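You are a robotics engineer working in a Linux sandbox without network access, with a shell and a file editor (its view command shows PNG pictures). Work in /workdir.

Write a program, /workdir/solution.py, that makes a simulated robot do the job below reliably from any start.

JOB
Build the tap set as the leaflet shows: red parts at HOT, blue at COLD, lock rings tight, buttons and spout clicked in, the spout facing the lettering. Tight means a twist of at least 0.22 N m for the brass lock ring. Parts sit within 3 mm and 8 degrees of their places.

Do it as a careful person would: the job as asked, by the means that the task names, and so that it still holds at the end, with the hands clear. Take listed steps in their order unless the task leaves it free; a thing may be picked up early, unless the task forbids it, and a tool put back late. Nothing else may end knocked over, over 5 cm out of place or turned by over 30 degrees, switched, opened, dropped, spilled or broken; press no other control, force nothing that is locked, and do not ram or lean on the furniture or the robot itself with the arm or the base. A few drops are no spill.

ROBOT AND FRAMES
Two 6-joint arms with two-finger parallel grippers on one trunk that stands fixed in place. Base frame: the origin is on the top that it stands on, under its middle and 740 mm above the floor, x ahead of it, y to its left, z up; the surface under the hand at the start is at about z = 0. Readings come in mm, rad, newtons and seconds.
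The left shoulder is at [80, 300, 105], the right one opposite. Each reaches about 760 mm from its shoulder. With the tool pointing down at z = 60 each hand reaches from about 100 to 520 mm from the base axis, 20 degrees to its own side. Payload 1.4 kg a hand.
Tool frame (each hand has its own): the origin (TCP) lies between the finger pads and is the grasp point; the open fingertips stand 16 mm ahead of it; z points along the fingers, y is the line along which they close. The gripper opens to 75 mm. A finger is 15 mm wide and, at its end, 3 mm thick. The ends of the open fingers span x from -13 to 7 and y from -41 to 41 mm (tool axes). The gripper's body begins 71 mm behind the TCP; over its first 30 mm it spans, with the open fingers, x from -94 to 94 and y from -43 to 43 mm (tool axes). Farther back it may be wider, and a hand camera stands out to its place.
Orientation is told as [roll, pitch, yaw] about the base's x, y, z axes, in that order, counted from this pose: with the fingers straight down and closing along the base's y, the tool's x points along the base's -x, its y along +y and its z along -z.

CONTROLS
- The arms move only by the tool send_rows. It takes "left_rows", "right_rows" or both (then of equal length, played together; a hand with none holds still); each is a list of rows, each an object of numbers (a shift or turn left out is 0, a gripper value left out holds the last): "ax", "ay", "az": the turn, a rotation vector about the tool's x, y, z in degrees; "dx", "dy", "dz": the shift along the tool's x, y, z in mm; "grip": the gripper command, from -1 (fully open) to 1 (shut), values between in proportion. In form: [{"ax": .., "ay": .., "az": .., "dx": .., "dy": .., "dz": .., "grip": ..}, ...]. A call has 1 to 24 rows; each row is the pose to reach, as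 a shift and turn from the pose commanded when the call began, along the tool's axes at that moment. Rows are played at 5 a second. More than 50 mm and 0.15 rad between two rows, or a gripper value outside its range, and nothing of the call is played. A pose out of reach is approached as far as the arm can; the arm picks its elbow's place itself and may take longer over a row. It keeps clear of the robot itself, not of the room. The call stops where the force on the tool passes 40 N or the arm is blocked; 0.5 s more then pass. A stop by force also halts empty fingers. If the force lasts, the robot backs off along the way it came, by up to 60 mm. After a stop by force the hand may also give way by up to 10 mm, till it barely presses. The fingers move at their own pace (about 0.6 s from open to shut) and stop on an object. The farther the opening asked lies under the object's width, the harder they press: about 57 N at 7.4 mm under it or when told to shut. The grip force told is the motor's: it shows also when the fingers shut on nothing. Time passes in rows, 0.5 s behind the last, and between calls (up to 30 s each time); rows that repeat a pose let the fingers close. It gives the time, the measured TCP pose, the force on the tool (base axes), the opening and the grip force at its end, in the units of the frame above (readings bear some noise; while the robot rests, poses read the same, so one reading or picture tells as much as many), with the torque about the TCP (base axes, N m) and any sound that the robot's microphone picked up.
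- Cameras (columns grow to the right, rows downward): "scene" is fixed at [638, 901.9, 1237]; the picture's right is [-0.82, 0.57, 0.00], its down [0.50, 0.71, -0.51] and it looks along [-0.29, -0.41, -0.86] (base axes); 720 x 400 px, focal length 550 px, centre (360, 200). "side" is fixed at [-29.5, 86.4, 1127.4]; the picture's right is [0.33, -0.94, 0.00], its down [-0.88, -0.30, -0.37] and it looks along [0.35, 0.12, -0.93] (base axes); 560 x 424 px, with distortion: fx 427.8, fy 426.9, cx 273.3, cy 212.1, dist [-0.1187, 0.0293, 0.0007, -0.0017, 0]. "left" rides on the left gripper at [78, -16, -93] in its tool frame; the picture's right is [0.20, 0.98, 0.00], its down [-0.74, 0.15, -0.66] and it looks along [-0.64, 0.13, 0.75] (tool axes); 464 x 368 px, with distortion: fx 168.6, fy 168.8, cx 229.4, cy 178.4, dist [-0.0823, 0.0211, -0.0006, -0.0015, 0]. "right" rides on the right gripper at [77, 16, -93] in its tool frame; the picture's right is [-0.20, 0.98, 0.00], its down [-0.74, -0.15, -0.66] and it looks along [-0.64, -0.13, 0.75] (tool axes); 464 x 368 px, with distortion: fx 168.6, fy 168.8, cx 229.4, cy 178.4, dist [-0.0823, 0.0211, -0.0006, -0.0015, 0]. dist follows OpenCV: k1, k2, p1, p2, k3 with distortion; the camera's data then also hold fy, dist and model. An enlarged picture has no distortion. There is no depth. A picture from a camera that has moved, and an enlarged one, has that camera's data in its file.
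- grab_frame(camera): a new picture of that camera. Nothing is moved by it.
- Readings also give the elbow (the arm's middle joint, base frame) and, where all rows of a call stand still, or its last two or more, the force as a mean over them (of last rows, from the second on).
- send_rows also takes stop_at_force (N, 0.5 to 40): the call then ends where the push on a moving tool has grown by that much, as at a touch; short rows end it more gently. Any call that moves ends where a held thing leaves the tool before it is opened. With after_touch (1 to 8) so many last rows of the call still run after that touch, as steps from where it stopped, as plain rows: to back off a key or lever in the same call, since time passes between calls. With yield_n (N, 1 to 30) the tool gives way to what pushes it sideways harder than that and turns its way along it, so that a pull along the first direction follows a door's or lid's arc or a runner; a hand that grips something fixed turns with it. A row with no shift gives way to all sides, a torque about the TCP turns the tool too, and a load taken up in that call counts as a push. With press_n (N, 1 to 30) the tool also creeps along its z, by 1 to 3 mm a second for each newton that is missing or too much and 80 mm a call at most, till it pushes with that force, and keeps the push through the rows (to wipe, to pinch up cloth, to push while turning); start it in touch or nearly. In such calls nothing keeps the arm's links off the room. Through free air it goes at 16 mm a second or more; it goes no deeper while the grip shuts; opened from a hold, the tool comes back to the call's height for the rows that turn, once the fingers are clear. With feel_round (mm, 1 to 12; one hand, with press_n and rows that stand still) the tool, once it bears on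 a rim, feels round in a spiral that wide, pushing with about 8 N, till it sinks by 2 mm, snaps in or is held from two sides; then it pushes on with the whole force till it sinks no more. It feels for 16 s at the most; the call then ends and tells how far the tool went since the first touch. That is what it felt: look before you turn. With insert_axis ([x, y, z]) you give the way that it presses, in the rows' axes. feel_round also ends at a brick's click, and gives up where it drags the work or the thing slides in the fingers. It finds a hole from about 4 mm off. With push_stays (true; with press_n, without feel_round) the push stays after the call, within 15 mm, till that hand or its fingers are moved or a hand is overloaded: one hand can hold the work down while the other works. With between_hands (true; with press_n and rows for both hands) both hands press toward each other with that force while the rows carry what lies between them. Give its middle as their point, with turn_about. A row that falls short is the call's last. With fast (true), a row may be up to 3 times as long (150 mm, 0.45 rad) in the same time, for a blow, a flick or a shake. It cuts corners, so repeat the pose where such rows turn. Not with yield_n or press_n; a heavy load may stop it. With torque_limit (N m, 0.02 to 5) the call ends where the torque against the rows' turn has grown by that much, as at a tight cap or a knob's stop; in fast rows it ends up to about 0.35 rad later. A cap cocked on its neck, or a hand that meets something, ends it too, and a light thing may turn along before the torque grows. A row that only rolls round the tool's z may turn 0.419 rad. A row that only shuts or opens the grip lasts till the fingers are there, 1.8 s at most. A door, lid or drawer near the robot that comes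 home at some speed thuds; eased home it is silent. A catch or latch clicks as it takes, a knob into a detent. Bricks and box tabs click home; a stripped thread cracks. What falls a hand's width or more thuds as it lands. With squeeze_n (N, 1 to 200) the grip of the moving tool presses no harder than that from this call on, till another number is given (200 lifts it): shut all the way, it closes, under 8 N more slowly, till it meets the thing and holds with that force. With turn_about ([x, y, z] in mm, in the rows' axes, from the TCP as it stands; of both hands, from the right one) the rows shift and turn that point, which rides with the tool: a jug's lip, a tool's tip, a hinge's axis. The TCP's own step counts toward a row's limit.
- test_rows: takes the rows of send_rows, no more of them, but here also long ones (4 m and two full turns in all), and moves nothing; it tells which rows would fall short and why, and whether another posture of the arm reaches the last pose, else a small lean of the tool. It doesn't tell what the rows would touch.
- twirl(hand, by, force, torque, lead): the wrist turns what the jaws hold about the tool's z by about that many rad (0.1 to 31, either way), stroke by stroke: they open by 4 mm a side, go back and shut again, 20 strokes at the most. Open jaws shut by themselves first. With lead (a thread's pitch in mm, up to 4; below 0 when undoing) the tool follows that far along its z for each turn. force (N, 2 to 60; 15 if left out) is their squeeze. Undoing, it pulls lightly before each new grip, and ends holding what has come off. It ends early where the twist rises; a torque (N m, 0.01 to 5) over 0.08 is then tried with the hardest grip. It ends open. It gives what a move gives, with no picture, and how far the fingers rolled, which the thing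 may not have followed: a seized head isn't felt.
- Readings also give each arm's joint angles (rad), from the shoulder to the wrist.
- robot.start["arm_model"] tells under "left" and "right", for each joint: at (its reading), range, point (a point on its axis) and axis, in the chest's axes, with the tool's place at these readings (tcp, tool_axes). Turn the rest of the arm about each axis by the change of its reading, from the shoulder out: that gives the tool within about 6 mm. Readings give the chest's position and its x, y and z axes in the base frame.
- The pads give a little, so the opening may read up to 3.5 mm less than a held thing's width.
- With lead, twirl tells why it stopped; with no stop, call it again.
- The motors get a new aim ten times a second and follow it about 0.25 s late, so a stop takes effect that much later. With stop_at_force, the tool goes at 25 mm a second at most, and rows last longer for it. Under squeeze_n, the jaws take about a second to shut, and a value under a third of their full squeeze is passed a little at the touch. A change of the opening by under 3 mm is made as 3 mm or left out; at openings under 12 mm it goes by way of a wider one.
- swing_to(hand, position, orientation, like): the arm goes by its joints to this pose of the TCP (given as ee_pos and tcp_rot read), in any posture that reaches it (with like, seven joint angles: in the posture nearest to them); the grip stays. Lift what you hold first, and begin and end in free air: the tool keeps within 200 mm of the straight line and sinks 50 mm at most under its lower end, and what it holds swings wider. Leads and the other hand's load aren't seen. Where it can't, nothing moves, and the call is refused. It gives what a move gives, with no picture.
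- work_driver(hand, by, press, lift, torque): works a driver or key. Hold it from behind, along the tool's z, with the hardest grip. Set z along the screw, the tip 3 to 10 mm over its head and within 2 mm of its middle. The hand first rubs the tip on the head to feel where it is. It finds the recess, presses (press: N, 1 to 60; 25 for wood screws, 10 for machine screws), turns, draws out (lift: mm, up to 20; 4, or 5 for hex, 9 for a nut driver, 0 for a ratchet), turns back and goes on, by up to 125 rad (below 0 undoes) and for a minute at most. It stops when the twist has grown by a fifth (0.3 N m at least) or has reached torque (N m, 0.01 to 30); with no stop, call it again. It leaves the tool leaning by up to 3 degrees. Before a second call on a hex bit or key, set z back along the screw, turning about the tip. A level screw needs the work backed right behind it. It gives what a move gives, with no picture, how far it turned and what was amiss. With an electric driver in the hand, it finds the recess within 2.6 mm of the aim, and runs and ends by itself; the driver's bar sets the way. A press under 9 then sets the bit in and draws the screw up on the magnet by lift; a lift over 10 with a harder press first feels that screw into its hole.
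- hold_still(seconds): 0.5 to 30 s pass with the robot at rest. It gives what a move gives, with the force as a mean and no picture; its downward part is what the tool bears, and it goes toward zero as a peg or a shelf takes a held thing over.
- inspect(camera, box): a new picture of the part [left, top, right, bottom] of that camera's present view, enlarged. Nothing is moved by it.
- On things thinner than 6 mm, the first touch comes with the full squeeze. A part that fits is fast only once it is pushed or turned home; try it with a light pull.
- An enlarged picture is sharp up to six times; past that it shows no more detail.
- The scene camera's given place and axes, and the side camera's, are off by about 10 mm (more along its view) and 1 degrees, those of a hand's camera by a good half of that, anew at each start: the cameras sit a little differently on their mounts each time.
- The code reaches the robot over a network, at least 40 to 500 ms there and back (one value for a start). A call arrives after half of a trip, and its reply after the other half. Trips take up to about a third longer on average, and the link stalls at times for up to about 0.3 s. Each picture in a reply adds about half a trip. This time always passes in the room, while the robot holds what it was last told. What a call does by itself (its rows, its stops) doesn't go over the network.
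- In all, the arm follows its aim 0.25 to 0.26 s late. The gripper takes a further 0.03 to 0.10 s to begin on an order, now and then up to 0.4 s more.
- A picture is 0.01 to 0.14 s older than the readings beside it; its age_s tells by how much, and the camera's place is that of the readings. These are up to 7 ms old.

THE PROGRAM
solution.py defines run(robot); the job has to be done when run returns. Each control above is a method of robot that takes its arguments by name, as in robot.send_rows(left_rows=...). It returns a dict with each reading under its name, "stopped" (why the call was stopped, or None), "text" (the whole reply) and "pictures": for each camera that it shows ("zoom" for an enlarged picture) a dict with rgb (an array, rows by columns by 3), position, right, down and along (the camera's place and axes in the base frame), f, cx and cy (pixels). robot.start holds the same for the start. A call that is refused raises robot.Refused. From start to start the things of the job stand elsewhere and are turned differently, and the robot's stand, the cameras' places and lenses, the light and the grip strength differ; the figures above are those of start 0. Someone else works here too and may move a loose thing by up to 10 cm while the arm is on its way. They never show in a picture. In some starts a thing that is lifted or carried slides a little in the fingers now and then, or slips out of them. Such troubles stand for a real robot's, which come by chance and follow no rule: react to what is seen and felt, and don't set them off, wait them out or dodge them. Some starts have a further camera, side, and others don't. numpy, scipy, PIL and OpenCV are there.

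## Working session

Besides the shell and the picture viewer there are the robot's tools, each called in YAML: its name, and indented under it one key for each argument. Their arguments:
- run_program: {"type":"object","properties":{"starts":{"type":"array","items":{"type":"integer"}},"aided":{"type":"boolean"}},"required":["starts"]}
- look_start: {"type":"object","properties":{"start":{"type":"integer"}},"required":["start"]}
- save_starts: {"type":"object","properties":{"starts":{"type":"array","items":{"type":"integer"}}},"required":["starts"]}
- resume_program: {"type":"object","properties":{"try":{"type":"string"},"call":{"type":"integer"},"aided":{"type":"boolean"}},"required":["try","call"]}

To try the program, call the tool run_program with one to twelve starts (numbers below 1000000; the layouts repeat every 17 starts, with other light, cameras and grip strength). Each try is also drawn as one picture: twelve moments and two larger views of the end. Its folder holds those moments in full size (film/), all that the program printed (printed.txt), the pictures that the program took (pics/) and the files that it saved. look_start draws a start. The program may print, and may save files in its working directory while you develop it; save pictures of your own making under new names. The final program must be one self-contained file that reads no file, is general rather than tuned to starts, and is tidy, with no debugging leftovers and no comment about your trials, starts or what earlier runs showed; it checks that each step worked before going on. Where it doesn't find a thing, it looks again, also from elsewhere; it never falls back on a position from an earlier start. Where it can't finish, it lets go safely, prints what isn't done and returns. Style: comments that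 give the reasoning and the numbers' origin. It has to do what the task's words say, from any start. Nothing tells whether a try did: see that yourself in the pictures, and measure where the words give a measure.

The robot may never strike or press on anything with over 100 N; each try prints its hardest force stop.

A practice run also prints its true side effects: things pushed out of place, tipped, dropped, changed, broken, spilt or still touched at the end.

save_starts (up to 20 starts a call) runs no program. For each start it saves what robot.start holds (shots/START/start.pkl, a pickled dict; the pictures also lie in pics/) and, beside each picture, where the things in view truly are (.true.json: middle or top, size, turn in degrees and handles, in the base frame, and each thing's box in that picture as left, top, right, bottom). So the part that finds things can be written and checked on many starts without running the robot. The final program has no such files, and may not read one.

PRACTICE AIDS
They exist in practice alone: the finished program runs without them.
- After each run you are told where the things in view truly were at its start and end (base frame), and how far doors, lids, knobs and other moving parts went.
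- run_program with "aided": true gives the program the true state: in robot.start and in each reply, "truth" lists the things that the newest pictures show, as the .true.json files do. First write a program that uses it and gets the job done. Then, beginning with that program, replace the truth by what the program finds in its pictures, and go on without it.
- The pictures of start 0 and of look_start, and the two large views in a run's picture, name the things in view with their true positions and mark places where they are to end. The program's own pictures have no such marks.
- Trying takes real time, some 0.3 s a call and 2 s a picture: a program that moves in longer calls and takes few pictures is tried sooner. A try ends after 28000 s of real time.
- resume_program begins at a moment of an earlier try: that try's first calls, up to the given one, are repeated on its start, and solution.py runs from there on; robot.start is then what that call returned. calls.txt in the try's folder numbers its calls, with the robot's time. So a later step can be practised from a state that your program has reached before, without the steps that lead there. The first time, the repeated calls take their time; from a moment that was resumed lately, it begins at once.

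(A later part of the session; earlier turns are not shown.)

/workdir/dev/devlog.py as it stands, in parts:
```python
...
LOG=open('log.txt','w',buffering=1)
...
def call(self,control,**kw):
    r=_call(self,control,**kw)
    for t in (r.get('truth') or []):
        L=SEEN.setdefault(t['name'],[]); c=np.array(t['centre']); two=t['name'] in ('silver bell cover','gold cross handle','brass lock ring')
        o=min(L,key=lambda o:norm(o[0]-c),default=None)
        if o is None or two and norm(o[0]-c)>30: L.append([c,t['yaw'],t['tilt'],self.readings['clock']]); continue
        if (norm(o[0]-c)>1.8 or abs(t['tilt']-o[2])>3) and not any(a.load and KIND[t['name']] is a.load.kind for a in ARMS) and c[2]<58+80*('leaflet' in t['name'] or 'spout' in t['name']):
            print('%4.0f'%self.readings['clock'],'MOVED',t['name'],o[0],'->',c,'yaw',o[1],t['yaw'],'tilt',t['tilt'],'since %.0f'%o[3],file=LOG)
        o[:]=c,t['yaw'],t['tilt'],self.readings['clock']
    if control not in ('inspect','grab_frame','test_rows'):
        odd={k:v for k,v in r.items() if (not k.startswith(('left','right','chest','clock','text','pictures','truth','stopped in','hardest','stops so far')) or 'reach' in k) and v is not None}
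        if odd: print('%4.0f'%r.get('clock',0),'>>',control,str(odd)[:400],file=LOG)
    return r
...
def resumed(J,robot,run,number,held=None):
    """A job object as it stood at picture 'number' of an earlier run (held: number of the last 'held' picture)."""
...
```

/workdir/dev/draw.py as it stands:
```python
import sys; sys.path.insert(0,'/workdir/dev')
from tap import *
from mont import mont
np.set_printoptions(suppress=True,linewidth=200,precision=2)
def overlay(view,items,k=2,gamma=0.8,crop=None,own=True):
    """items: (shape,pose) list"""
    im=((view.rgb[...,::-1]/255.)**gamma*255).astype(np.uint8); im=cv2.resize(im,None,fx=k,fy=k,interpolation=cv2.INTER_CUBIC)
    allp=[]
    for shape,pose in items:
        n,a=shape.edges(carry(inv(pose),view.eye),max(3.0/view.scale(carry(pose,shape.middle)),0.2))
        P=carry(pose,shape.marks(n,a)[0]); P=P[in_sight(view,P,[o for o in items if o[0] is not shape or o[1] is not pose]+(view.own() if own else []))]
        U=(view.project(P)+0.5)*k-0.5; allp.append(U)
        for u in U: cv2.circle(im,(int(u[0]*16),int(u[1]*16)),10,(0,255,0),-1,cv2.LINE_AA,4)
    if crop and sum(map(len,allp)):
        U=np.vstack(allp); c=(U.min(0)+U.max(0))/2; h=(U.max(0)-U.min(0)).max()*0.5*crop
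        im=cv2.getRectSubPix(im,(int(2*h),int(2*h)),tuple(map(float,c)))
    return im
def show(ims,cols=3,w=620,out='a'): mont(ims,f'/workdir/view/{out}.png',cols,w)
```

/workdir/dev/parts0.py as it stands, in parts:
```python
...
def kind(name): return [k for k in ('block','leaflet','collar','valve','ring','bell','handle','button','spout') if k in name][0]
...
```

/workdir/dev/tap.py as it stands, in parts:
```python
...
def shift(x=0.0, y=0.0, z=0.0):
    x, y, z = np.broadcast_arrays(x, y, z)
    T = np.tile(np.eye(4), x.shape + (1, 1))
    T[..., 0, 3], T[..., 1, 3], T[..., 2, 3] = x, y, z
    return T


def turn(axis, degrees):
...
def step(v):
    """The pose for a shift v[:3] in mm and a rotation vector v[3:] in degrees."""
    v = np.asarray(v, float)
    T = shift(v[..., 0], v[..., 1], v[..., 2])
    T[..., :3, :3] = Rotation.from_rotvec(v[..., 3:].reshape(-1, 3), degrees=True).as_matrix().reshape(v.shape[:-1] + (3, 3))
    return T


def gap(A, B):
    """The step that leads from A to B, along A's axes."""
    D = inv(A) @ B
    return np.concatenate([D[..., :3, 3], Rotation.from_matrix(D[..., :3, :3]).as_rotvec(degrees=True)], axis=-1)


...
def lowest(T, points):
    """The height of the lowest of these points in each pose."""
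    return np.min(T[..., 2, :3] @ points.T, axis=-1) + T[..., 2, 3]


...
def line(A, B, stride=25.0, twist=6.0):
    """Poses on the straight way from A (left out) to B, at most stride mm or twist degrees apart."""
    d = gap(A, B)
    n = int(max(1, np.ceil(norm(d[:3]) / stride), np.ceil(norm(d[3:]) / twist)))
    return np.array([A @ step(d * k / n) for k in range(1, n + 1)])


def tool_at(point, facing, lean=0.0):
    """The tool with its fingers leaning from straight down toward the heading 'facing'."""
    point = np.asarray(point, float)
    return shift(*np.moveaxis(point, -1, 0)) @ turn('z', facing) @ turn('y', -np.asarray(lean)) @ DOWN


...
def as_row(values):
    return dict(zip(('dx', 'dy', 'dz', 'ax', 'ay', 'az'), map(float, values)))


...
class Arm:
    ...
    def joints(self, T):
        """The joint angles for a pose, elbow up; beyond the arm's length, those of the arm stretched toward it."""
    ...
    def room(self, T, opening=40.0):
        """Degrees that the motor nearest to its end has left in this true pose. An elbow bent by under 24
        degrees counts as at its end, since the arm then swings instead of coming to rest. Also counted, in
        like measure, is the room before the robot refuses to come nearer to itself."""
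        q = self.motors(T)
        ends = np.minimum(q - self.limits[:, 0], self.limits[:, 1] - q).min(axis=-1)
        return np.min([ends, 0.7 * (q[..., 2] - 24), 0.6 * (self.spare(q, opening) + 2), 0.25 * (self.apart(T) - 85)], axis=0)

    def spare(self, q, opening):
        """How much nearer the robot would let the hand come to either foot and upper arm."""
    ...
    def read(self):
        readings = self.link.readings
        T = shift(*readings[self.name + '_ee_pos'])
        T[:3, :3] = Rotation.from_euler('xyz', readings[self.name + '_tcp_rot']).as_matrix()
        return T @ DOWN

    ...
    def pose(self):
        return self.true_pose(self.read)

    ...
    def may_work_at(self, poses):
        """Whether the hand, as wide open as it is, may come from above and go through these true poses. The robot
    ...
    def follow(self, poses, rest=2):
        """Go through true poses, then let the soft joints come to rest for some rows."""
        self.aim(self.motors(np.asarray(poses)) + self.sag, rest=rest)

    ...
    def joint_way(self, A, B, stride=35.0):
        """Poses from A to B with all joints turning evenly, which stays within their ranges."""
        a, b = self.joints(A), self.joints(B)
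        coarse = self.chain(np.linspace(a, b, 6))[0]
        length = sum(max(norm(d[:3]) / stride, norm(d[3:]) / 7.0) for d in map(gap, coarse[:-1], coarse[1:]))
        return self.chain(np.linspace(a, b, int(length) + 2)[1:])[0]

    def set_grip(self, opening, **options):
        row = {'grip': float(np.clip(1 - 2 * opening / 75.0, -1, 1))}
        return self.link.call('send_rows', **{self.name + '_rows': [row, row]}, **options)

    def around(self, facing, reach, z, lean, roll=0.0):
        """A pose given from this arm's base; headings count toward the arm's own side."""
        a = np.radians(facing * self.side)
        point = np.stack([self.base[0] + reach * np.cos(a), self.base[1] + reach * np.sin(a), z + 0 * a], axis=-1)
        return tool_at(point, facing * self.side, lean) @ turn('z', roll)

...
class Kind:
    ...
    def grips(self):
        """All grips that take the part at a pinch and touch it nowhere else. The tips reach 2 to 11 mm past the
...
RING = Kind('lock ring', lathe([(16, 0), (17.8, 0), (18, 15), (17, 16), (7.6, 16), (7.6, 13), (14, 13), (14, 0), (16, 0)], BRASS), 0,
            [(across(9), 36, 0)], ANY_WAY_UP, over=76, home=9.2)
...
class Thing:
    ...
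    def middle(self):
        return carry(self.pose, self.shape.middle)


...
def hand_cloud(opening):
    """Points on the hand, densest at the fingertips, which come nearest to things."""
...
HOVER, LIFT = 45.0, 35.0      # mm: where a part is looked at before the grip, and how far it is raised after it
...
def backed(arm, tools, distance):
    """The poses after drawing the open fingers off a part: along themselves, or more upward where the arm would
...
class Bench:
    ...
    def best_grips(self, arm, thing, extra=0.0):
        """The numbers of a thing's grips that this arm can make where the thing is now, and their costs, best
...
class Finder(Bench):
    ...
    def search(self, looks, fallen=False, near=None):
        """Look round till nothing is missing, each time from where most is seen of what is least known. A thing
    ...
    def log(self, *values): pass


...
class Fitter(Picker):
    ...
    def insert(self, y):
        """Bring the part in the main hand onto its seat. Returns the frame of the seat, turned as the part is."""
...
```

```bash
cd /workdir; python3 - <<'E'
s=open('dev/devlog.py').read()
s=s.replace("    if control not in ('inspect','grab_frame','test_rows'):","    if control=='test_rows' and 'fall short' in r['text']: print('%4.0f'%self.readings['clock'],'REFUSED',sys._getframe(2).f_code.co_name,len(list(kw.values())[0]),r['text'].replace('\\n',' ')[:420],file=LOG)\n    if control not in ('inspect','grab_frame','test_rows'):")
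open('dev/devlog.py','w').write(s)
E
cat dev/full.py; cat dev/lg.sh; awk '$2>=378 && $2<=384' runs/048_start15/calls.txt; sed -n 168,180p runs/048_start15/log.txt | cut -c1-200; sed -n 266,278p runs/048_start15/log.txt | cut -c1-200;  awk '$2>=860 && $2<=880' runs/048_start15/calls.txt; cat src/j_fit.py
```

```text
import sys; sys.path.insert(0,'/workdir/dev')
from devlog import *
import tap
class J(Dev,Fitter): pass
tap.Fitter=J
@guarded
def run(robot):
    tap.run(robot); print('END',time.process_time(),file=LOG)
#!/bin/bash
# lg.sh run [starts]: short account of each try
r=$1; shift
for d in $(ls -d /workdir/runs/${r}_start* | sort -t t -k3 -n); do s=${d##*start}; [ -n "$1" ] && [[ ! " $* " =~ " $s " ]] && continue
echo "== $s"; grep -E "TROUBLE|NO LOOK|>> |Error|END|turn spout|MOVED (valve block|tap set)" $d/log.txt | grep -v -E "torque grew|'heard': 'snap'" | cut -c1-220 | head -${N:-14}; done
310 378.1 s send_rows
311 379.5 s send_rows
312 379.6 s inspect
313 379.9 s inspect
314 381.6 s send_rows
315 381.7 s test_rows
316 383.1 s send_rows
317 383.3 s test_rows
 347 in [ 0.19 -0.12  0.69 -0.13  0.17 -0.03]
 350 #108 held red valve 0.69 [ 0.    0.5  -0.45  0.21  0.44  0.14] [-7.73  0.5  58.26]
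 361 #109 held red valve 0.68 [-0.03 -0.25 -0.18 -0.26  0.11  0.23] [-7.72  0.26 58.43]
 361 #110 seat seat 0.72 [-2.25 -0.65 -0.55 -0.1   0.08  0.06]
 376 low [ 0.86  0.2  -8.55  0.25 -0.22 -0.15]
 380 #111 seat seat 0.73 [-1.45 -1.15 -0.72 -0.08  0.14 -0.09]
 380 #112 on red valve 0.74 [-0.11 -0.03  0.76 -0.19  0.65 -1.14]
 380 confirm [-0.11 -0.03  0.76 -0.19  0.65 -1.15]
 380 STEP blue valve -100.00
 380 costs 13.95 inf inf
 380 grip right blue valve [   7.3  -120.33   38.09] lean 0.62 opening 23
 382 allowed False 76.76
 382 costs 15.65 inf inf
 860 tight 4 0.26
 862 tight 6 0.37
 863 tight 8 0.39
 864 tight 10 0.38
 865 tight 12 0.52
 868 #128 seat seat 0.71 [-1.28 -0.06 -0.08  0.02  0.05  0.12]
 868 #129 on lock ring 0.74 [ 0.65  0.37 -0.92 -0.46 -0.35 -2.24]
 868 confirm [ 0.65  0.36 -0.92 -0.46 -0.35 -2.58]
 868 STEP lock ring -100.00
 868 costs 297.78 66.08 inf
 868 move to [345.59 -65.46   0.  ] 0.00
 868 grip left lock ring [-21.18 211.09   8.28] lean 0.90 opening 52.00
 877 allowed False 21.36
622 860.5 s send_rows
623 861.6 s send_rows
624 862.6 s send_rows
625 863.6 s send_rows
626 864.7 s send_rows
627 865.7 s send_rows
628 866.9 s send_rows
629 868.5 s send_rows
630 868.7 s inspect
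631 869.0 s inspect
632 876.8 s send_rows
633 876.9 s test_rows
# ----------------------------------------------------------------------------------------------
# Fitting
# ----------------------------------------------------------------------------------------------

TIGHT, RING_TIGHT = 0.22, 4.5      # N m, as the job asks; mm of a tight ring over the deck


def well_down(kind, place):
    """Whether a part with this pose in a seat's frame has entered that seat."""
    return norm(place[:2, 3]) < 4 and place[2, 3] < kind.home + kind.proud and place[2, 2] > 0.99


def nearest_home(kind, place):
    """The right pose nearest to this one, both in a seat's frame, and whether the part counts as there. The
    limits are the job's 3 mm and 8 degrees, less about twice the error of the measurement."""
    homes = shift(z=RING_TIGHT if kind is RING else kind.home) @ kind.turns[:1 if kind is SPOUT else None]
    errors = gap(homes, place)
    best = norm(errors[:, 3:], axis=1).argmin()
    return homes[best], norm(errors[best, :2]) < 2.5 and errors[best, 2] < 2.2 and norm(errors[best, 3:5 + bool(kind.period)]) < 6


class Fitter(Picker):

    # -- looking

    def look_at_seat(self, y):
        """A seat's frame as the main arm's camera sees it, from the deck and what is fitted there: close round the
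        seat, or else farther along. The picture tells the tilt less well than the calibration does; where it
        tells little at all, that alone is used."""
        arm, seat = self.main, self.deck @ shift(y=y)
        for span in (45, 135):
            here = [thing for thing in self.things if thing.fitted and abs(gap(seat, thing.pose)[1]) < span]
            shape = sum((thing.shape.moved(inv(seat) @ thing.pose) for thing in here), DECK.moved(shift(y=-y)))
            points = carry(seat, [*grid((58, 14.5), (span, 15), (0, 1)), (0, 0, 68)])
            if arm.lens().inside(arm.lens().project(points)).mean() > 0.2:
                view = arm.zoom(box_round(arm.lens(), points, 2))
                others = [(thing.shape, arm.pose @ arm.held if thing is arm.load else thing.pose) for thing in self.things if thing not in here]
                fit = Fit(shape, seat, [view], [2, 2, 1.5, 0.06, 0.06, 0.4], (2.5, 1.5, 0.8, 0.4, 0.2), others)
                self.note('seat', Thing(Kind('seat', shape, 0), seat), view, fit)
                if fit.quality > GOOD_FIT and norm(gap(seat, fit.pose)[:3]) < 6:
                    return fit.pose
        return seat

    def step_back(self, kind, y):
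        """Take the main camera to a place near a seat from which it shows, at a slant, what may be on it."""
        arm, seat = self.main, self.deck @ shift(y=y)
        top = kind.home + kind.shape.high[2] + 3
        poses, seen = self.lookouts(arm, carry(seat, [(-40, 0, 3), (0, -40, 3), (0, 40, 3), (0, 0, max(top, 72)), (0, 0, max(top, 72) + 10)]))
        ways = (poses @ arm.mount)[:, :3, 3] - seat[:3, 3]
        self.travel(arm, poses[np.argmax(seen.mean(axis=1) ** 2 * np.minimum(angle(ways, UP), 35) / norm(ways, axis=1))])

    def look_on_seat(self, thing, frame, rise, spin):
        """The pose, in a seat's frame, of a part that may stand there up to 'rise' mm higher than it should, and up
        to 'spin' degrees turned from how it was last; None if it is not seen. The fit is held to the seat's
        axis, which makes the height and the turn the more exact."""
        arm, kind = self.main, thing.kind
        deepest = LOOSE_SPOUT if kind is SPOUT and not self.link.clicked else shift(z=RING_TIGHT if kind is RING else kind.home)
        turned = frame @ turn('z', heading((inv(frame) @ thing.pose)[:3, 0]))
        guesses = turned @ turn('z', grid((spin * bool(kind.period), 5))[:, 0]) @ deepest
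        view = zoom_on(arm, kind.shape, np.concatenate([guesses, shift(z=rise) @ guesses]), 6)
        others = [(DECK, frame @ shift(y=-gap(self.deck, frame)[1]))] + [(other.shape, other.pose) for other in self.things if other.fitted]
        if kind is SPOUT:      # it may be cocked any way about the seat's rim
            fit = likeliest_fit(kind.shape, shift(z=rise / 8) @ turned @ deepest, turned @ shift(z=8), np.array([0.5, 0.5, rise / 4, 2.5, 2.5, spin / 2]), view, others)
        else:
            fit = best_fit(kind.shape, guesses, np.outer(np.arange(-2, rise), UP), view, [0.3, 0.3, 2, 1.5, 1.5, 5], others=others, tries=3)
        self.note('on', Thing(kind, turned @ deepest), view, fit)
        place = inv(frame) @ fit.pose
        # The spout's outline is like nothing else; the round parts are told from what is under them by their colour.
        right = kind is SPOUT or appearance(view, kind.shape, fit.pose, others + view.own())[1] > 0.3
        return place if right and fit.quality > GOOD_FIT and place[2, 3] > deepest[2, 3] - 4 else None

    def confirm(self, thing, y):
        """Check that a part that has been let go sits at its place. One picture may mislead, so a fault is
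        believed only if it shows from two more places."""
        seat = self.deck @ shift(y=y)
        for again in range(3):
            if again or thing.kind is SPOUT:      # the spout is too large to be seen from right over it
                self.step_back(thing.kind, y)
            place = self.look_on_seat(thing, self.look_at_seat(y), 8, 8)
            if place is not None:
                home, there = nearest_home(thing.kind, place)
                self.log('confirm', gap(home, place))
                thing.pose, thing.fitted = seat @ (home if there else place), there
                if there:
                    return
        raise Trouble('the %s does not sit at its place' % thing.kind.name)

    # -- putting on

    def insert(self, y):
        """Bring the part in the main hand onto its seat. Returns the frame of the seat, turned as the part is."""
        arm, kind = self.main, self.main.load.kind
        bottom = kind.home + (2 if kind is SPOUT else -2)      # the spout must not click in yet
        for _ in range(4):
            costs = self.seat_costs(kind, y, inv(arm.held)[None], self.heights(arm))[0]
            if not np.isfinite(costs.min()):
                raise Trouble('the %s sits too badly in the fingers to be fitted' % kind.name)
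            turned = kind.turns[costs.argmin()]
            over = self.deck @ shift(y=y, z=kind.over) @ turned @ inv(arm.held)
            if norm(gap(arm.pose, over)[:3]) > 15:
                self.travel(arm, over)
            arm.settle(over, 1.5, 2)
            self.look_in_hand(arm)
            frame = self.look_at_seat(y) @ turned
            arm.reach(shift(z=kind.over - 4) @ frame @ inv(arm.held), 0.6)
            for radius in (1.5, 2.5, 3.5, None):
                height = self.lower(arm, frame, bottom)
                self.log('low', gap(frame, arm.pose @ arm.held))
                if height < kind.home + kind.proud:
                    return frame
                if radius:
                    self.wiggle(frame, height, radius)
            arm.glide(line(arm.pose, shift(z=kind.over - height) @ arm.pose, 7.0))
        raise Trouble('the %s does not go onto its seat' % kind.name)

    def wiggle(self, frame, height, radius):
        """Rub the part round on what it has caught on, with a light push, so that a chamfer leads it in."""
        arm, k = self.main, np.arange(1, 21)
        swell = np.minimum(np.minimum(k, 20 - k) / 4, 1)
        rounds = shift(radius * swell * np.cos(k * np.pi / 4), radius * swell * np.sin(k * np.pi / 4), height - 1)
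        twists = turn('z', (arm.load.kind is HANDLE) * 2.5 * radius * swell * np.sin(k * np.pi / 3))
        arm.glide(frame @ rounds @ twists @ inv(arm.held), push=3.0)

    def press(self, tool, frame, forces):
        """From this pose of the tool, push the part in the fingers straight down its seat, harder and harder till
        it clicks, and let go."""
        arm = self.main
        for force in forces:
            if not self.link.clicked:
                arm.glide([tool] * 2, push=[force - 2, force], point=frame[:3, 3])
                self.log('press', force, self.link.readings[arm.name + '_ft_force'], gap(frame, arm.pose @ arm.held))
        self.let_go(arm, HOVER, seat_opening(arm.load.kind))
        if not self.link.clicked:
            raise Trouble('it has not clicked in')

    def tighten(self, ring, y):
        """Screw a ring down in strokes about its own axis, then draw it tight by the wrist's torque."""
        arm, seat = self.main, self.deck @ shift(y=y)
        facings = heading(seat[:3, 3] - arm.base) + np.arange(112, -113, -8)      # clockwise from above
        tools = tool_at(np.tile(carry(seat, [0, 0, RING.home + 2 + TIP]), (len(facings), 1)), facings)
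        deepest = shift(z=RING_TIGHT - RING.home) @ tools
        heights, points = self.heights(arm, ring), hand_cloud(50)
        # A spout that stands in the block may leave the hand little room; then short strokes are the better.
        spare = sum(heights.clearance(deepest, points[points[:, 2] < -30], margin) > margin - 2 for margin in (2, 6, 10, 14))
        spare *= (arm.room(deepest) > 4) & (heights.clearance(deepest, points, 2) > 0)
        strokes = [np.arange(first, first + count) for count in range(4, 18) for first in range(len(spare) - count + 1)]
        stroke = max(strokes, key=lambda run: spare[run].min() ** 2 * (len(run) - 1.5 - 0.1 * abs(run.mean() - len(spare) // 2)))
        self.log('stroke', facings[stroke[[0, -1]]], spare[stroke].min())
        if not spare[stroke].min():
            raise Trouble('there is no room to turn the lock ring')
        arm.set_grip(50)
        self.travel(arm, shift(z=HOVER) @ tools[stroke[len(stroke) // 2]])
        seen = self.look_at_seat(y)
        arm.reach(shift(z=20) @ seen @ inv(seat) @ tools[stroke[len(stroke) // 2]], 1.5)
        tools, seat, turned = shift(*seen[:3, 3] - seat[:3, 3]) @ tools[stroke], seen, 0.0
        arm.reach(tools[len(tools) // 2], 1.5)
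        for _ in range(int(6 * 360 / (8 * len(tools) - 8))):      # the thread has a little over three turns
            sunk = shift(z=-min(turned / 360 * 1.5, RING.home - RING_TIGHT))      # its pitch is 1.5 mm
            about = shift(*seat[:3, 3])
            back = wrap(heading(-tools[0, :3, 0]) - heading(-arm.pose[:3, 0]))
            arm.follow(about @ turn('z', np.linspace(-back, 0, int(abs(back) / 8) + 2)[1:]) @ inv(about) @ sunk @ tools[0], 0)
            arm.reach(sunk @ tools[0], 1.5)
            arm.set_grip(0, squeeze_n=22)      # with this squeeze the pads slip before the thread is strained
            try:
                arm.glide(sunk @ tools[1:], push=2.0, torque_limit=0.2)
                turned += 8 * len(tools) - 8
                self.log('stroke', turned, self.link.readings[arm.name + '_torque'], arm.opening)
            except Stopped:
                self.log('stroke stopped', turned, self.link.readings[arm.name + '_torque'])
                arm.set_grip(50)
                arm.reach(sunk @ tools[len(tools) // 3], 1.0)
                if self.draw_tight(sunk @ tools[len(tools) // 3]):
                    return arm.reach(shift(z=25) @ arm.pose, 2.0)
            arm.set_grip(50)
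        raise Trouble('the lock ring does not get tight')

    def draw_tight(self, tool):
        """With the full grip, turn on by small steps till the twist is twice what is asked for, which leaves
        room for the wrist's friction of up to 0.1 N m in the reading."""
        arm, tight = self.main, False
        arm.set_grip(0, squeeze_n=FULL_GRIP)
        for degrees in np.arange(2, 31, 2):
            arm.glide([tool @ turn('z', degrees)])
            twist = self.link.readings[arm.name + '_torque'][2]
            self.log('tight', degrees, twist)
            tight = twist > 2 * TIGHT
            if tight:
                break
        arm.glide([arm.pose])
        arm.set_grip(50)
        return tight

    def turn_home(self, spout):
        """Take the spout, which stands loosely in its seat, from above, and turn it to the lettering in as many
        grips as that takes. Only then is it pushed home, since it no longer swivels once it has clicked."""
        arm = self.main
        for left in range(7, -1, -1):
            yaw = heading((inv(self.deck) @ spout.pose)[:3, 0])
            spout.pose = self.deck @ turn('z', yaw) @ LOOSE_SPOUT
            number, end = self.turning_grip(spout, yaw)
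            if not self.go_over(arm, spout, spout.pose @ SPOUT.grips.before[number], SPOUT.grips.openings[number]):
                continue
            frame = self.look_at_seat(0.0)
            place = self.look_on_seat(spout, frame, 8, 20)
            if place is None:
                raise Trouble('the spout is not seen on its seat')
            if abs(wrap(heading(place[:3, 0]) - yaw)) > 10:      # it has swivelled, so the grip needs thinking over
                spout.pose = frame @ place
                continue
            self.close_on(arm, spout, frame @ place, number)
            # It clicks in only if it is upright within a degree or so.
            turns = np.linspace(yaw + wrap(heading(place[:3, 0]) - yaw), end, int(abs(yaw - end) / 5) + 2)
            cocked = norm(gap(turn('z', turns[0]) @ LOOSE_SPOUT, place)[2:5]) > 3      # then its turn is seen less well
            self.log('turn spout', yaw, turns[0], end, gap(turn('z', turns[0]) @ LOOSE_SPOUT, place), SPOUT.grips.after[number, :3, 3])
            tools = frame @ turn('z', turns) @ shift(z=max(place[2, 3], SPOUT.home + 2)) @ inv(arm.held)
            arm.glide([*line(arm.pose, tools[0], 2.5, 1.5), *tools[1:]])
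            if end == 0 and not (cocked and left > 4):
                home = frame @ shift(z=SPOUT.home) @ inv(arm.held)
                arm.reach(shift(z=2) @ home, 0.6)
                return self.press(home, frame, (8, 13, 18, 23, 28, 33))
            self.let_go(arm, HOVER, seat_opening(SPOUT))
        raise Trouble('the spout cannot be turned to the lettering')

    def turning_grip(self, spout, yaw):
        """The number of the grip that turns the spout farthest toward the lettering, and the turn that is left
        then. It is near the spigot's axis, since a push anywhere else would cock the spout."""
        arm, grips = self.main, SPOUT.grips
        numbers, costs = self.best_grips(arm, spout, 0.8 * norm(grips.after[:, :2, 3], axis=1))
        if not len(numbers):
            raise Trouble('the spout cannot be taken on its seat')
        picks = np.unique(np.round(np.geomspace(1, len(numbers), 400)).astype(int) - 1)
        turns = np.linspace(yaw, 0, int(abs(yaw) / 6) + 2)
        tools = self.deck @ turn('z', turns) @ shift(z=SPOUT.home) @ grips.after[numbers[picks], None]
        ways = self.pose_costs(arm, tools.reshape(-1, 4, 4), seat_opening(SPOUT), self.heights(arm, spout), (0, HOVER)).reshape(len(picks), -1)
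        steps = np.maximum(np.cumprod(ways < 120, axis=1).sum(axis=1), 1)
        best = np.argmin(costs[picks] + ways[np.arange(len(picks)), steps - 1].clip(0, 120) + 10 * (len(turns) - steps) + 60 * (steps < len(turns)))
        return numbers[picks[best]], turns[steps[best] - 1]

    # -- the job

    def seated(self, kind, y):
        """The part of this kind that an earlier attempt has left on this seat and that need not come off again."""
        for thing in self.things:
            place = inv(self.deck @ shift(y=y)) @ thing.pose
            if thing.kind is kind and well_down(kind, place):
                good = self.link.clicked if kind in BUTTONS else kind in (RING, SPOUT) or nearest_home(kind, place)[1]
                return thing if good else None

    def fit(self, kind, y):
        thing = self.seated(kind, y)
        if not thing:
            thing, self.link.sounds = self.fetch(kind, y), ''
            frame = self.insert(y)
            if kind in BUTTONS:
                self.press(self.main.pose, frame, (6, 10, 14, 19, 25))
            else:
                self.let_go(self.main, HOVER if kind is SPOUT else 25, seat_opening(kind))
        self.busy = self.main, thing
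        if kind is RING:
            self.tighten(thing, y)
        if kind is SPOUT and not self.link.clicked:
            self.turn_home(thing)
        self.confirm(thing, y)

    def free_hand(self, y):
        """After a mishap: get the hand empty and clear. Returns the part that it was dealing with, if the place
        of that is now in doubt."""
        for arm in self.arms:
            arm.anchor()
        if not self.busy:
            return None
        arm, thing = self.busy
        if arm.load and holds(arm) and not well_down(thing.kind, inv(self.deck @ shift(y=y)) @ arm.pose @ arm.held):
            return self.put_aside(arm)
        if arm.load and not holds(arm):      # it has slipped out, and lies somewhere below
            thing.pose, arm.load = thing.kind.grounded(arm.pose @ arm.held), None
        with contextlib.suppress(Stopped):      # the next route leads on from wherever the hand has got to
            self.let_go(arm, HOVER)
        return thing

    def find_again(self, thing, y):
        """Look for a part on its seat, if it was last near that, and else round its last place."""
        kind, seat = thing.kind, self.deck @ shift(y=y)
        if norm(gap(seat, thing.pose)[:2]) < 40:
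            thing.pose = seat @ shift(z=kind.home) @ turn('z', heading((inv(seat) @ thing.pose)[:3, 0]))
            for _ in range(3):
                self.step_back(kind, y)
                place = self.look_on_seat(thing, self.look_at_seat(y), kind.over - kind.home - 6, 45)
                if place is not None:
                    thing.pose = seat @ place
                    return
        self.search_anew(thing)

    def attempt(self, kind, y):
        self.busy, self.link.sounds = None, ''
        for again in range(8):
            try:
                doubtful = self.free_hand(y) if again else None
                if doubtful:
                    self.find_again(doubtful, y)
                self.log('STEP', kind.name, y)
                return self.fit(kind, y)
            except MISHAPS as trouble:
                print('%s: %s' % (kind.name, trouble))
                self.log('TROUBLE', trouble)
        with contextlib.suppress(*MISHAPS):
            self.free_hand(y)
        raise Trouble('the %s is not fitted, nor is any part that comes after it' % kind.name)

    def build(self):
        self.begin()
        self.search(14)
        if not self.hot_side:
            raise Trouble('the lettering is not seen')
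        hot = SEAT_PITCH * np.sign(self.hot_side)
        self.log('hot', self.hot_side)
        self.note('map', None, None, None)
        pairs = [VALVES, (RING, RING), (BELL, BELL), (HANDLE, HANDLE), BUTTONS]
        for kind, y in [step for pair in pairs for step in zip(pair, (hot, -hot))] + [(COLLAR, 0.0), (SPOUT, 0.0)]:
            self.attempt(kind, y)


def run(robot):
    job = Fitter(robot)
    try:
        job.build()
        print('The tap set is built.')
    except MISHAPS as trouble:
        print('Not done: %s.' % trouble)
    if job.main:
        job.go_to_look(job.main, job.parked(job.main))
```

```bash
cd /workdir; cat > solution.py <<'E'
import sys; sys.path.insert(0,'/workdir/dev')
from devlog import *
import tap
class J(Dev,Fitter): pass
@guarded
def run(robot):
    j=resumed(J,robot,'048_start15',129)
    ring=min([t for t in j.things if t.kind is RING],key=lambda t:t.middle[0])
    for arm,thing in ((j.arms[0],ring),):
        nums,costs=j.best_grips(arm,thing)
        for n in nums[[0,1,30]]:
            tool=thing.pose@thing.kind.grips.before[n]
            arm.set_grip(thing.kind.grips.openings[n])
            j.log('try',arm.joints(tool),arm.joints(arm.pose),arm.may_work_at([backed(arm,tool,HOVER),tool]))
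    arm=j.arms[1]
    for f in (0,40,-40):
        tool=tool_at([7.3,-120,58],112+f)
        j.log('try',arm.joints(tool),arm.joints(arm.pose),arm.may_work_at([backed(arm,tool,HOVER),tool]))
E
```

```text
(no output)
```

resume_program:
  try: "048_start15"
  call: 631
  aided: true

```text
start 15: the program ran to its end; ended at 877 s after 11 calls; force stops 0; side effects: none; picture: runs/049_start15/film.png
truly, at the start (base frame, mm): red valve middle [218.0, 205.0, 38.0], turned 20.0 degrees; silver bell cover middle [217.0, -433.0, 19.0], turned 169.0 degrees; gold cross handle middle [87.0, -626.0, 11.0], turned -61.0 degrees; blue valve middle [9.0, -122.0, 38.0], turned 21.0 degrees; silver bell cover middle [244.0, -559.0, 19.0], turned 166.0 degrees; gold cross handle middle [322.0, -260.0, 11.0], turned -133.0 degrees; gold spout collar middle [378.0, 91.0, 7.0], turned 115.0 degrees; brass lock ring middle [-19.0, 207.0, 8.0], turned 46.0 degrees; red button middle [122.0, -127.0, 6.0], turned 16.0 degrees; brass lock ring middle [162.0, 180.0, 8.0], turned 62.0 degrees; blue button middle [159.0, -238.0, 6.0], turned 140.0 degrees; silver spout middle [262.0, -9.0, 72.0], turned -2.0 degrees; tap set leaflet middle [518.0, -198.0, 133.0], turned -95.0 degrees; valve block middle [199.0, 33.0, 13.0], turned -92.0 degrees
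truly, at the end (base frame, mm): red valve middle [239.0, -100.0, 86.0], turned 0.0 degrees; silver bell cover middle [217.0, -433.0, 19.0], turned 169.0 degrees; gold cross handle middle [87.0, -626.0, 11.0], turned -61.0 degrees; blue valve middle [239.0, -300.0, 86.0], turned 0.0 degrees; silver bell cover middle [244.0, -559.0, 19.0], turned 166.0 degrees; gold cross handle middle [322.0, -260.0, 11.0], turned -133.0 degrees; gold spout collar middle [378.0, 91.0, 7.0], turned 115.0 degrees; brass lock ring middle [-19.0, 207.0, 8.0], turned 46.0 degrees; red button middle [122.0, -127.0, 6.0], turned 16.0 degrees; brass lock ring middle [239.0, -100.0, 69.0], turned 12.0 degrees; blue button middle [159.0, -238.0, 6.0], turned 140.0 degrees; silver spout middle [262.0, -9.0, 72.0], turned -2.0 degrees; valve block middle [199.0, 33.0, 13.0], turned -92.0 degrees; tap set leaflet middle [518.0, -198.0, 133.0], turned -95.0 degrees
```

```bash
cd /workdir; cat runs/049_start15/log.txt | cut -c1-520
```

```text
 874 REFUSED may_work_at 7 left hand would fall short: row 4, 5 (row 4: the arm would meet the robot's body; short by 125.0 mm and 0.297 rad; another posture of the arm reaches the last pose)
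 874 try [-117.    -23.66  135.     68.68    0.9   -41.88] [  0.14 -26.43  80.75  95.58   0.31   0.22] False
 875 REFUSED may_work_at 13 left hand would fall short: row 7, 8, 9, 10, 11, 12, 13 (row 7: the arm would meet the robot's body; short by 6.0 mm and 0.035 rad; another posture of the arm reaches the last pose)
 875 try [-147.03  -25.2   135.55   69.22    0.79   48.09] [  0.14 -26.43  80.75  95.58   0.31   0.22] False
 876 REFUSED may_work_at 7 left hand would fall short: row 4, 5 (row 4: the arm would meet the robot's body; short by 116.0 mm and 0.227 rad; another posture of the arm reaches the last pose)
 876 try [-113.01  -27.64  135.65   72.07    0.9   -57.89] [  0.14 -26.43  80.75  95.58   0.31   0.22] False
 876 REFUSED may_work_at 10 right hand would fall short: row 6, 7, 8, 9, 10 (row 6: the arm would meet the robot's body; short by 27.0 mm and 0.209 rad; no clear posture reaches the last pose from here; it does with the tool turned by [0.105, 0.244, 0.017] rad about the base axes)
 876 try [107.42  -6.78 112.64  74.15  -0.    -4.58] [41.09  4.37 92.17 83.36  0.42 56.67] False
 876 REFUSED may_work_at 11 right hand would fall short: row 6, 7, 8, 9, 10, 11 (row 6: the arm would meet the robot's body; short by 17.0 mm and 0.175 rad; no clear posture reaches the last pose from here; it does with the tool turned by [0.227, -0.122, -0.017] rad about the base axes)
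 876 try [114.55  -9.25 114.73  74.52  -0.   -37.45] [41.09  4.37 92.17 83.36  0.42 56.67] False
 876 REFUSED may_work_at 8 right hand would fall short: row 5, 6, 7, 8 (row 5: the arm would meet the robot's body; short by 60.0 mm and 0.349 rad; no clear posture reaches the last pose from here; it does with the tool turned by [0.227, 0.122, 0.0] rad about the base axes)
 876 try [100.02  -8.18 113.83  74.34  -0.    28.02] [41.09  4.37 92.17 83.36  0.42 56.67] False
```

```bash
cd /workdir; cat dev/probe2.py; ls dev; cat dev/selfc*.py | tail -80
```

```text
import sys,re; sys.path.insert(0,'/workdir/dev')
from devlog import *
def ask(arm,poses,grip=None):
    rows=[as_row(gap(arm.command,T)) for T in poses]
    if grip is not None:
        for r in rows: r['grip']=grip
    try: return arm.link.call('test_rows',left_rows=rows)['text']
    except Trouble as t: return 'refused '+str(t)
def first(text):
    m=re.search(r'\(row (\d+): ([^;]*); short by ([\d.]+) mm and ([\d.]+) rad',text)
    return (int(m[1]),m[2],float(m[3]),float(m[4])) if m else (0,text[:60],0,0)
@guarded
def run(robot):
    j=Fitter(robot); arm=j.arms[0]; R=np.random.default_rng(5)
    arm.follow(line(arm.pose, shift(z=60) @ arm.pose), 0)
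    arm.follow(arm.joint_way(arm.pose, arm.around(0,230,200,15)), 3)
    out=[]
    for op in (75,33,10):
        arm.set_grip(op); n=0
        while n<450:
            h=R.uniform(-110,110); z=R.choice([R.uniform(10,30),R.uniform(10,130)]); r=R.uniform(60,110)
            T=arm.around(h,r,z,0)@step([0,0,0,*R.normal(size=2)*12,0])@turn('z',R.uniform(-150,150))
            out_dir=np.array([np.cos(np.radians(h)),np.sin(np.radians(h)),0])
            poses=shift(*(np.arange(20,-1,-1)[:,None]*4.0*out_dir).T)@T
            q=arm.joints(poses); room=np.minimum(q-arm.limits[:,0],arm.limits[:,1]-q).min(axis=1)
            k=int(np.cumprod(room>1).sum())
            if k<10 or lowest(T,hand_cloud(op))<-3: continue
            poses=poses[:k]
            above=arm.chain(np.r_[q[0,0],0,95,75,q[0,4:]])[0]
            lead=[arm.joint_way(arm.command,above,150)[len(arm.joint_way(arm.command,above,150))//2],above,arm.chain((arm.joints(above)+q[0])/2)[0]]
            t=ask(arm,[*lead,*poses]); f=first(t); n+=1
            g=first(ask(arm,[*lead,*poses],-1.0 if op<50 else 1.0)) if n<40 else None
            out.append((op,poses,f,g))
    pickle.dump(out,open('probe.pkl','wb'))
__pycache__
aided.py
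build.py
bundle.py
cal1.pkl
cal1.py
cal2.py
cal3.py
cmp.py
dead.py
devlog.py
dims.json
dims.json.new
draw.py
ed.py
exp.py
fake.py
feas.py
final.py
final_046.py
full.py
geo.py
geo2.py
geo3.py
header.txt
kin.py
ld.py
lg.sh
lib0.py
lm.pkl
lm.py
lm2.py
man.py
mont.py
parts0.py
probe2.py
rnd.py
s1.py
s2.py
s3.py
s4.py
s5.py
selfc.py
selfc2.py
selfc3.py
selfc4.py
selfc5.py
selfc6.py
selfc7.py
src_046
stats.py
stuck.py
t1.pkl
t1.py
t2.pkl
t2.py
t3.pkl
t3.py
t4.py
t5.py
t6.py
t7.py
t8.py
t9.py
tap.py
tumble.py
v1.py
v2.py
    u[...,1]*=s; Rm=np.stack([M[f][:,:3,:3] for f in frames],1); v=np.einsum('ngij,ngki->nkj',Rm,u); v[...,1]*=sg
    Jh=np.zeros((N,n,4)); np.add.at(Jh,(slice(None),idx),np.concatenate([v,-w.sum(1)[...,None]],-1))
    return e,np.c_[Jh.reshape(N,-1),Jg.reshape(N,-1)]
def fit(seed,op=OP,sel=slice(None)):
    R=np.random.default_rng(seed)
    f=np.array([(0,2,5,8),(-5,4,-18,12),(-2,9,-55,20),(-50,5,-59,25)],float); b=np.array([(85,-21,-124,24),(70,-10,-95,20),(-23,0,-88,40),(-44,0,-161,39),(-11,22,-81,25),(-11,-22,-81,25)],float)
    g=np.array([(0,75,30,42),(0,35,40,42),(0,0,60,45),(20,0,102,47),(0,0,45,38),(0,0,90,38),(0,0,135,38)],float); fr=[0,0,0,1,2,2,2]
    x0=np.r_[f.ravel(),b.ravel(),g.ravel()]; x=x0+R.uniform(-9,9,len(x0))
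    for t in (4,2,1,0.3):
        x=least_squares(lambda x:np.r_[model(x,4,6,fr,t,op)[0][sel],(x-x0)*0.02],x,lambda x:np.r_[model(x,4,6,fr,t,op)[1][sel],np.eye(len(x))*0.02],bounds=(x0-np.tile([35,30,35,14],len(x0)//4)-1,x0+np.tile([35,30,35,14],len(x0)//4)+1),loss="soft_l1",f_scale=1.0,max_nfev=40).x
    return x,model(x,4,6,fr,0.01,op,False)
if __name__=='__main__':
    x,(e,m)=fit(0,OP*0+75); print('fixed opening',np.percentile(e,[1,5,25,50,75,95,99]).round(1))
    res=[fit(s) for s in range(6)]
    for x,(e,m) in res: print(np.percentile(e,[1,5,25,50,75,95,99]).round(1))
    x,(e,m)=min(res,key=lambda r:np.abs(r[1][0]).mean()); print(x.reshape(-1,4).round()); print(np.bincount(m.reshape(len(m),-1).argmin(1),minlength=7*14).reshape(7,-1)); pickle.dump(x,open('/tmp/x4.pkl','wb'))
from selfc4 import *
for name,op in (('fixed',OP*0+75),('actual',OP)):
    res=[fit(s,op) for s in range(3)]
    for x,(e,m) in res: print(name,np.percentile(e,[1,5,25,50,75,95,99]).round(1),[e[OP==o].mean().round(1) for o in (75,33,10)])
    x,(e,m)=min(res,key=lambda r:np.abs(r[1][0]).mean())
    print(x.reshape(-1,4).round().astype(int).tolist()); print(np.bincount(m.reshape(len(m),-1).argmin(1),minlength=7*14).reshape(7,-1))
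from selfc2 import *
def margins(x,T,op,nf):
    q=arm.joints(T); W=shift(-60,-299.9,0)@T; L=turn('z',-q[:,0])@W
    up=np.stack([np.sin(np.radians(q[:,1])),0*q[:,1],np.cos(np.radians(q[:,1]))],-1)
    h=x[7:].reshape(-1,4); f,b=h[:nf],h[nf:]; g=x[:7]
    pts=np.concatenate([(f[None,:,:3]+op[:,None,None]*[0,0.5,0])*[1,s,1] for s in (1,-1)]+[np.broadcast_to(b[:,:3],(len(op),len(b),3))],axis=1); r=np.r_[f[:,3],f[:,3],b[:,3]]
    PW,PL=(np.einsum('nij,nkj->nki',M[:,:3,:3],pts)+M[:,None,:3,3] for M in (W,L)); sh=np.array([20,0,105.])
    d=[off_line(PW,np.array([0,-g[0],g[1]]),np.array([0,g[0],g[1]]))-g[2], norm(PL-sh,axis=-1)-g[3], off_line(PL,sh,sh+up[:,None]*264)-g[4]]
    return np.stack(d,axis=1)-r
def res(x,t,nf):
    m=margins(x,T,OP,nf).reshape(len(OP),-1); lo=m.min(1,keepdims=True)
    return lo[:,0]-t*np.log(np.exp(-(m-lo)/t).sum(1))
O=pickle.load(open('/workdir/runs/027_start0/probe.pkl','rb'))
O=[d for d in O if ("robot's body" in d[2] and 'row 1' not in d[2]) or 'fall short' not in d[2]]
bad=np.array(["robot's body" in t for _,_,t in O]); TO=np.array([d[0] for d in O])
x0=np.r_[71,40,37,40,30,0,0,np.ravel([(-1,-1,1,16),(-1,8,-37,19),(-1,17,-65,18),(-55,-5,-61,40),(95,-15,-105,12),(80,-20,-111,23),(-52,0,-89,46),(-40,0,-140,43),(-5,35,-80,15),(-10,-25,-81,25)])].astype(float)
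x=x0
for t in (2,1,0.3): x=least_squares(lambda x:np.r_[res(x,t,4),(x-x0)*0.05],x,loss='soft_l1',f_scale=1.5,max_nfev=25).x
x=x.round(); e=res(x,0.01,4); print(np.percentile(e,[1,5,25,50,75,95,99]).round(1)); print(x[:5],x[7:].reshape(-1,4).astype(int).tolist())
m=margins(x,T,OP,4).reshape(len(OP),-1); print(np.bincount(m.argmin(1),minlength=42).reshape(3,-1))
mo=margins(x,TO,np.full(len(TO),75.),4).min((1,2)); print(len(O),bad.sum(),'refused with margin',np.sort(mo[bad])[::-1][:12].round(),'allowed with',np.sort(mo[~bad])[:12].round())
for k in np.argsort(-mo*bad)[:6]: print(mo[k].round(),TO[k,:3,3].round(),O[k][1].round(),O[k][2][60:110])
def pole(x,T):
    h=x[7:].reshape(-1,4); f,b=h[:4],h[4:]
    pts=np.vstack([(f[:,:3]+[0,37.5,0])*[1,s,1] for s in (1,-1)]+[b[:,:3]]); r=np.r_[f[:,3],f[:,3],b[:,3]]
    return (norm(carry(T,pts)[...,:2]-[10,0],axis=-1)-r).min(1)
p=pole(x,TO); o=np.argsort(p)[:24]; print([(int(p[k]),int(bad[k]),int(mo[k])) for k in o])
keep=p>70; TO,bad=TO[keep],bad[keep]
def hinge(x):
    mo=margins(x,TO,np.full(len(TO),75.),4).min((1,2)); return np.where(bad,np.maximum(mo+2,0),np.maximum(-mo-3,0))*2
for t in (1,0.3): x=least_squares(lambda x:np.r_[res(x,t,4),(x-x0)*0.05,hinge(x)],x,loss='soft_l1',f_scale=1.5,max_nfev=15).x
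x=x.round(); e=res(x,0.01,4); print(np.percentile(e,[1,5,25,50,75,95,99]).round(1)); print(x[:5],x[7:].reshape(-1,4).astype(int).tolist())
mo=margins(x,TO,np.full(len(TO),75.),4).min((1,2)); print('refused with margin',np.sort(mo[bad])[::-1][:12].round(),'allowed with',np.sort(mo[~bad])[:12].round())
from selfc2 import *
def margins(x,T,op,nf):
    q=arm.joints(T); W=shift(-60,-299.9,0)@T; L=turn('z',-q[:,0])@W
    up=np.stack([np.sin(np.radians(q[:,1])),0*q[:,1],np.cos(np.radians(q[:,1]))],-1)
    h=x[7:].reshape(-1,4); f,b=h[:nf],h[nf:]; g=x[:7]
    pts=np.concatenate([(f[None,:,:3]+op[:,None,None]*[0,0.5,0])*[1,s,1] for s in (1,-1)]+[np.broadcast_to(b[:,:3],(len(op),len(b),3))],axis=1); r=np.r_[f[:,3],f[:,3],b[:,3]]
    PW,PL=(np.einsum('nij,nkj->nki',M[:,:3,:3],pts)+M[:,None,:3,3] for M in (W,L)); sh=np.array([20,0,105.])
    d=[off_line(PW,np.array([0,-g[0],g[1]]),np.array([0,g[0],g[1]]))-40, off_line(PL,sh,sh+up[:,None]*264)-40]
    return np.stack(d,axis=1)-r
def res(x,t,nf):
    m=margins(x,T,OP,nf).reshape(len(OP),-1); lo=m.min(1,keepdims=True)
    return lo[:,0]-t*np.log(np.exp(-(m-lo)/t).sum(1))
O=pickle.load(open('/workdir/runs/027_start0/probe.pkl','rb'))
O=[d for d in O if ("robot's body" in d[2] and 'row 1' not in d[2]) or 'fall short' not in d[2]]
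bad=np.array(["robot's body" in t for _,_,t in O]); TO=np.array([d[0] for d in O])

x0=np.r_[69,38,37,40,30,0,0,np.ravel([[1, 1, 3, 13], [-1, 9, -38, 18], [-1, 18, -65, 17], [-53, -5, -61, 40], [93, -23, -131, 19], [75, -17, -108, 23], [-80, -2, -90, 50], [-27, 5, -95, 44], [-12, -14, -82, 32]])].astype(float)
keep=norm(TO[:,:2,3]-[10,0],axis=1)>190; TO,bad=TO[keep],bad[keep]
def hinge(x):
    mo=margins(x,TO,np.full(len(TO),75.),4).min((1,2)); return np.where(bad,np.maximum(mo+2,0),np.maximum(-mo-3,0))*2
x=x0
for t in (1,0.3): x=least_squares(lambda x:np.r_[res(x,t,4),(x-x0)*0.05,hinge(x)],x,loss='soft_l1',f_scale=1.5,max_nfev=15).x
x=x.round(); e=res(x,0.01,4); print(np.percentile(e,[1,5,25,50,75,95,99]).round(1)); print(x[:2],x[7:].reshape(-1,4).astype(int).tolist())
m=margins(x,T,OP,4).reshape(len(OP),-1); print(np.bincount(m.argmin(1),minlength=26).reshape(2,-1))
mo=margins(x,TO,np.full(len(TO),75.),4).min((1,2)); print('refused with margin',np.sort(mo[bad])[::-1][:12].round(),'allowed with',np.sort(mo[~bad])[:12].round())
```

View /workdir/runs/048_start15/film.png

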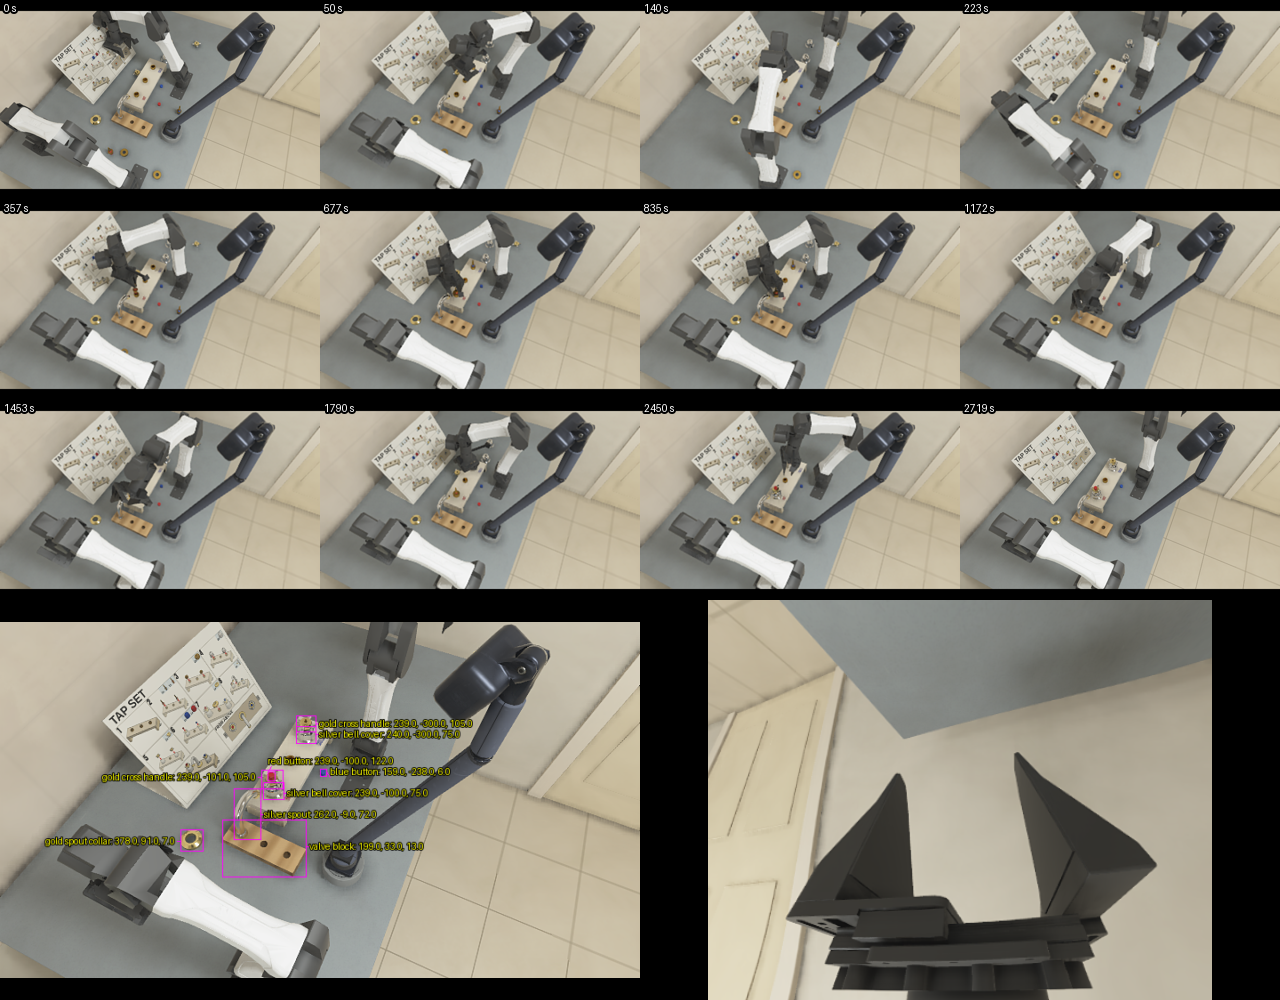

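```bash
cd /workdir; cat > dev/probe3.py <<'E'
import sys,re; sys.path.insert(0,'/workdir/dev')
from devlog import *
def ask(arm,poses):
    rows=[as_row(gap(arm.command,T)) for T in poses]
    try: return arm.link.call('test_rows',**{arm.name+'_rows':rows})['text']
    except Trouble as t: return 'refused '+str(t)
def first(text):
    m=re.search(r'\(row (\d+): ([^;]*); short by ([\d.]+) mm and ([\d.]+) rad',text)
    return (int(m[1]),m[2],float(m[3]),float(m[4])) if m else (0,text[:60],0,0)
@guarded
def run(robot):
    j=Fitter(robot); R=np.random.default_rng(5); out=[]
    for arm in j.arms:
        arm.follow(line(arm.pose, shift(z=60) @ arm.pose), 0)
        arm.follow(arm.joint_way(arm.pose, arm.around(0,190,260,30)), 3)
    for arm in j.arms:
        arm.set_grip(50); n=0
        while n<400:
            z=R.choice([R.uniform(10,60),R.uniform(10,350)]); r=R.uniform(150,420)
            hs=np.linspace(-50,-125,21)
            T=arm.around(hs,r,z+0*hs,R.uniform(-10,45))@step([0,0,0,R.normal()*10,0,0])@turn('z',R.uniform(-115,115))
            q=arm.joints(T); room=np.minimum(q-arm.limits[:,0],arm.limits[:,1]-q).min(axis=1)
            if room.min()<1 or q[:,2].min()<20 or lowest(T[0],hand_cloud(50))<-3 or arm.spare(q[0],50)<5: continue
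            lead=arm.joint_way(arm.command,T[0],30); lead=lead[[len(lead)//4,len(lead)//2,3*len(lead)//4]]
            t=ask(arm,[*lead,*T]); f=first(t); n+=1
            out.append((arm.name,T,f,t[:100]))
    pickle.dump(out,open('probe.pkl','wb'))
E
cp dev/probe3.py solution.py
```

```text
(no output)
```

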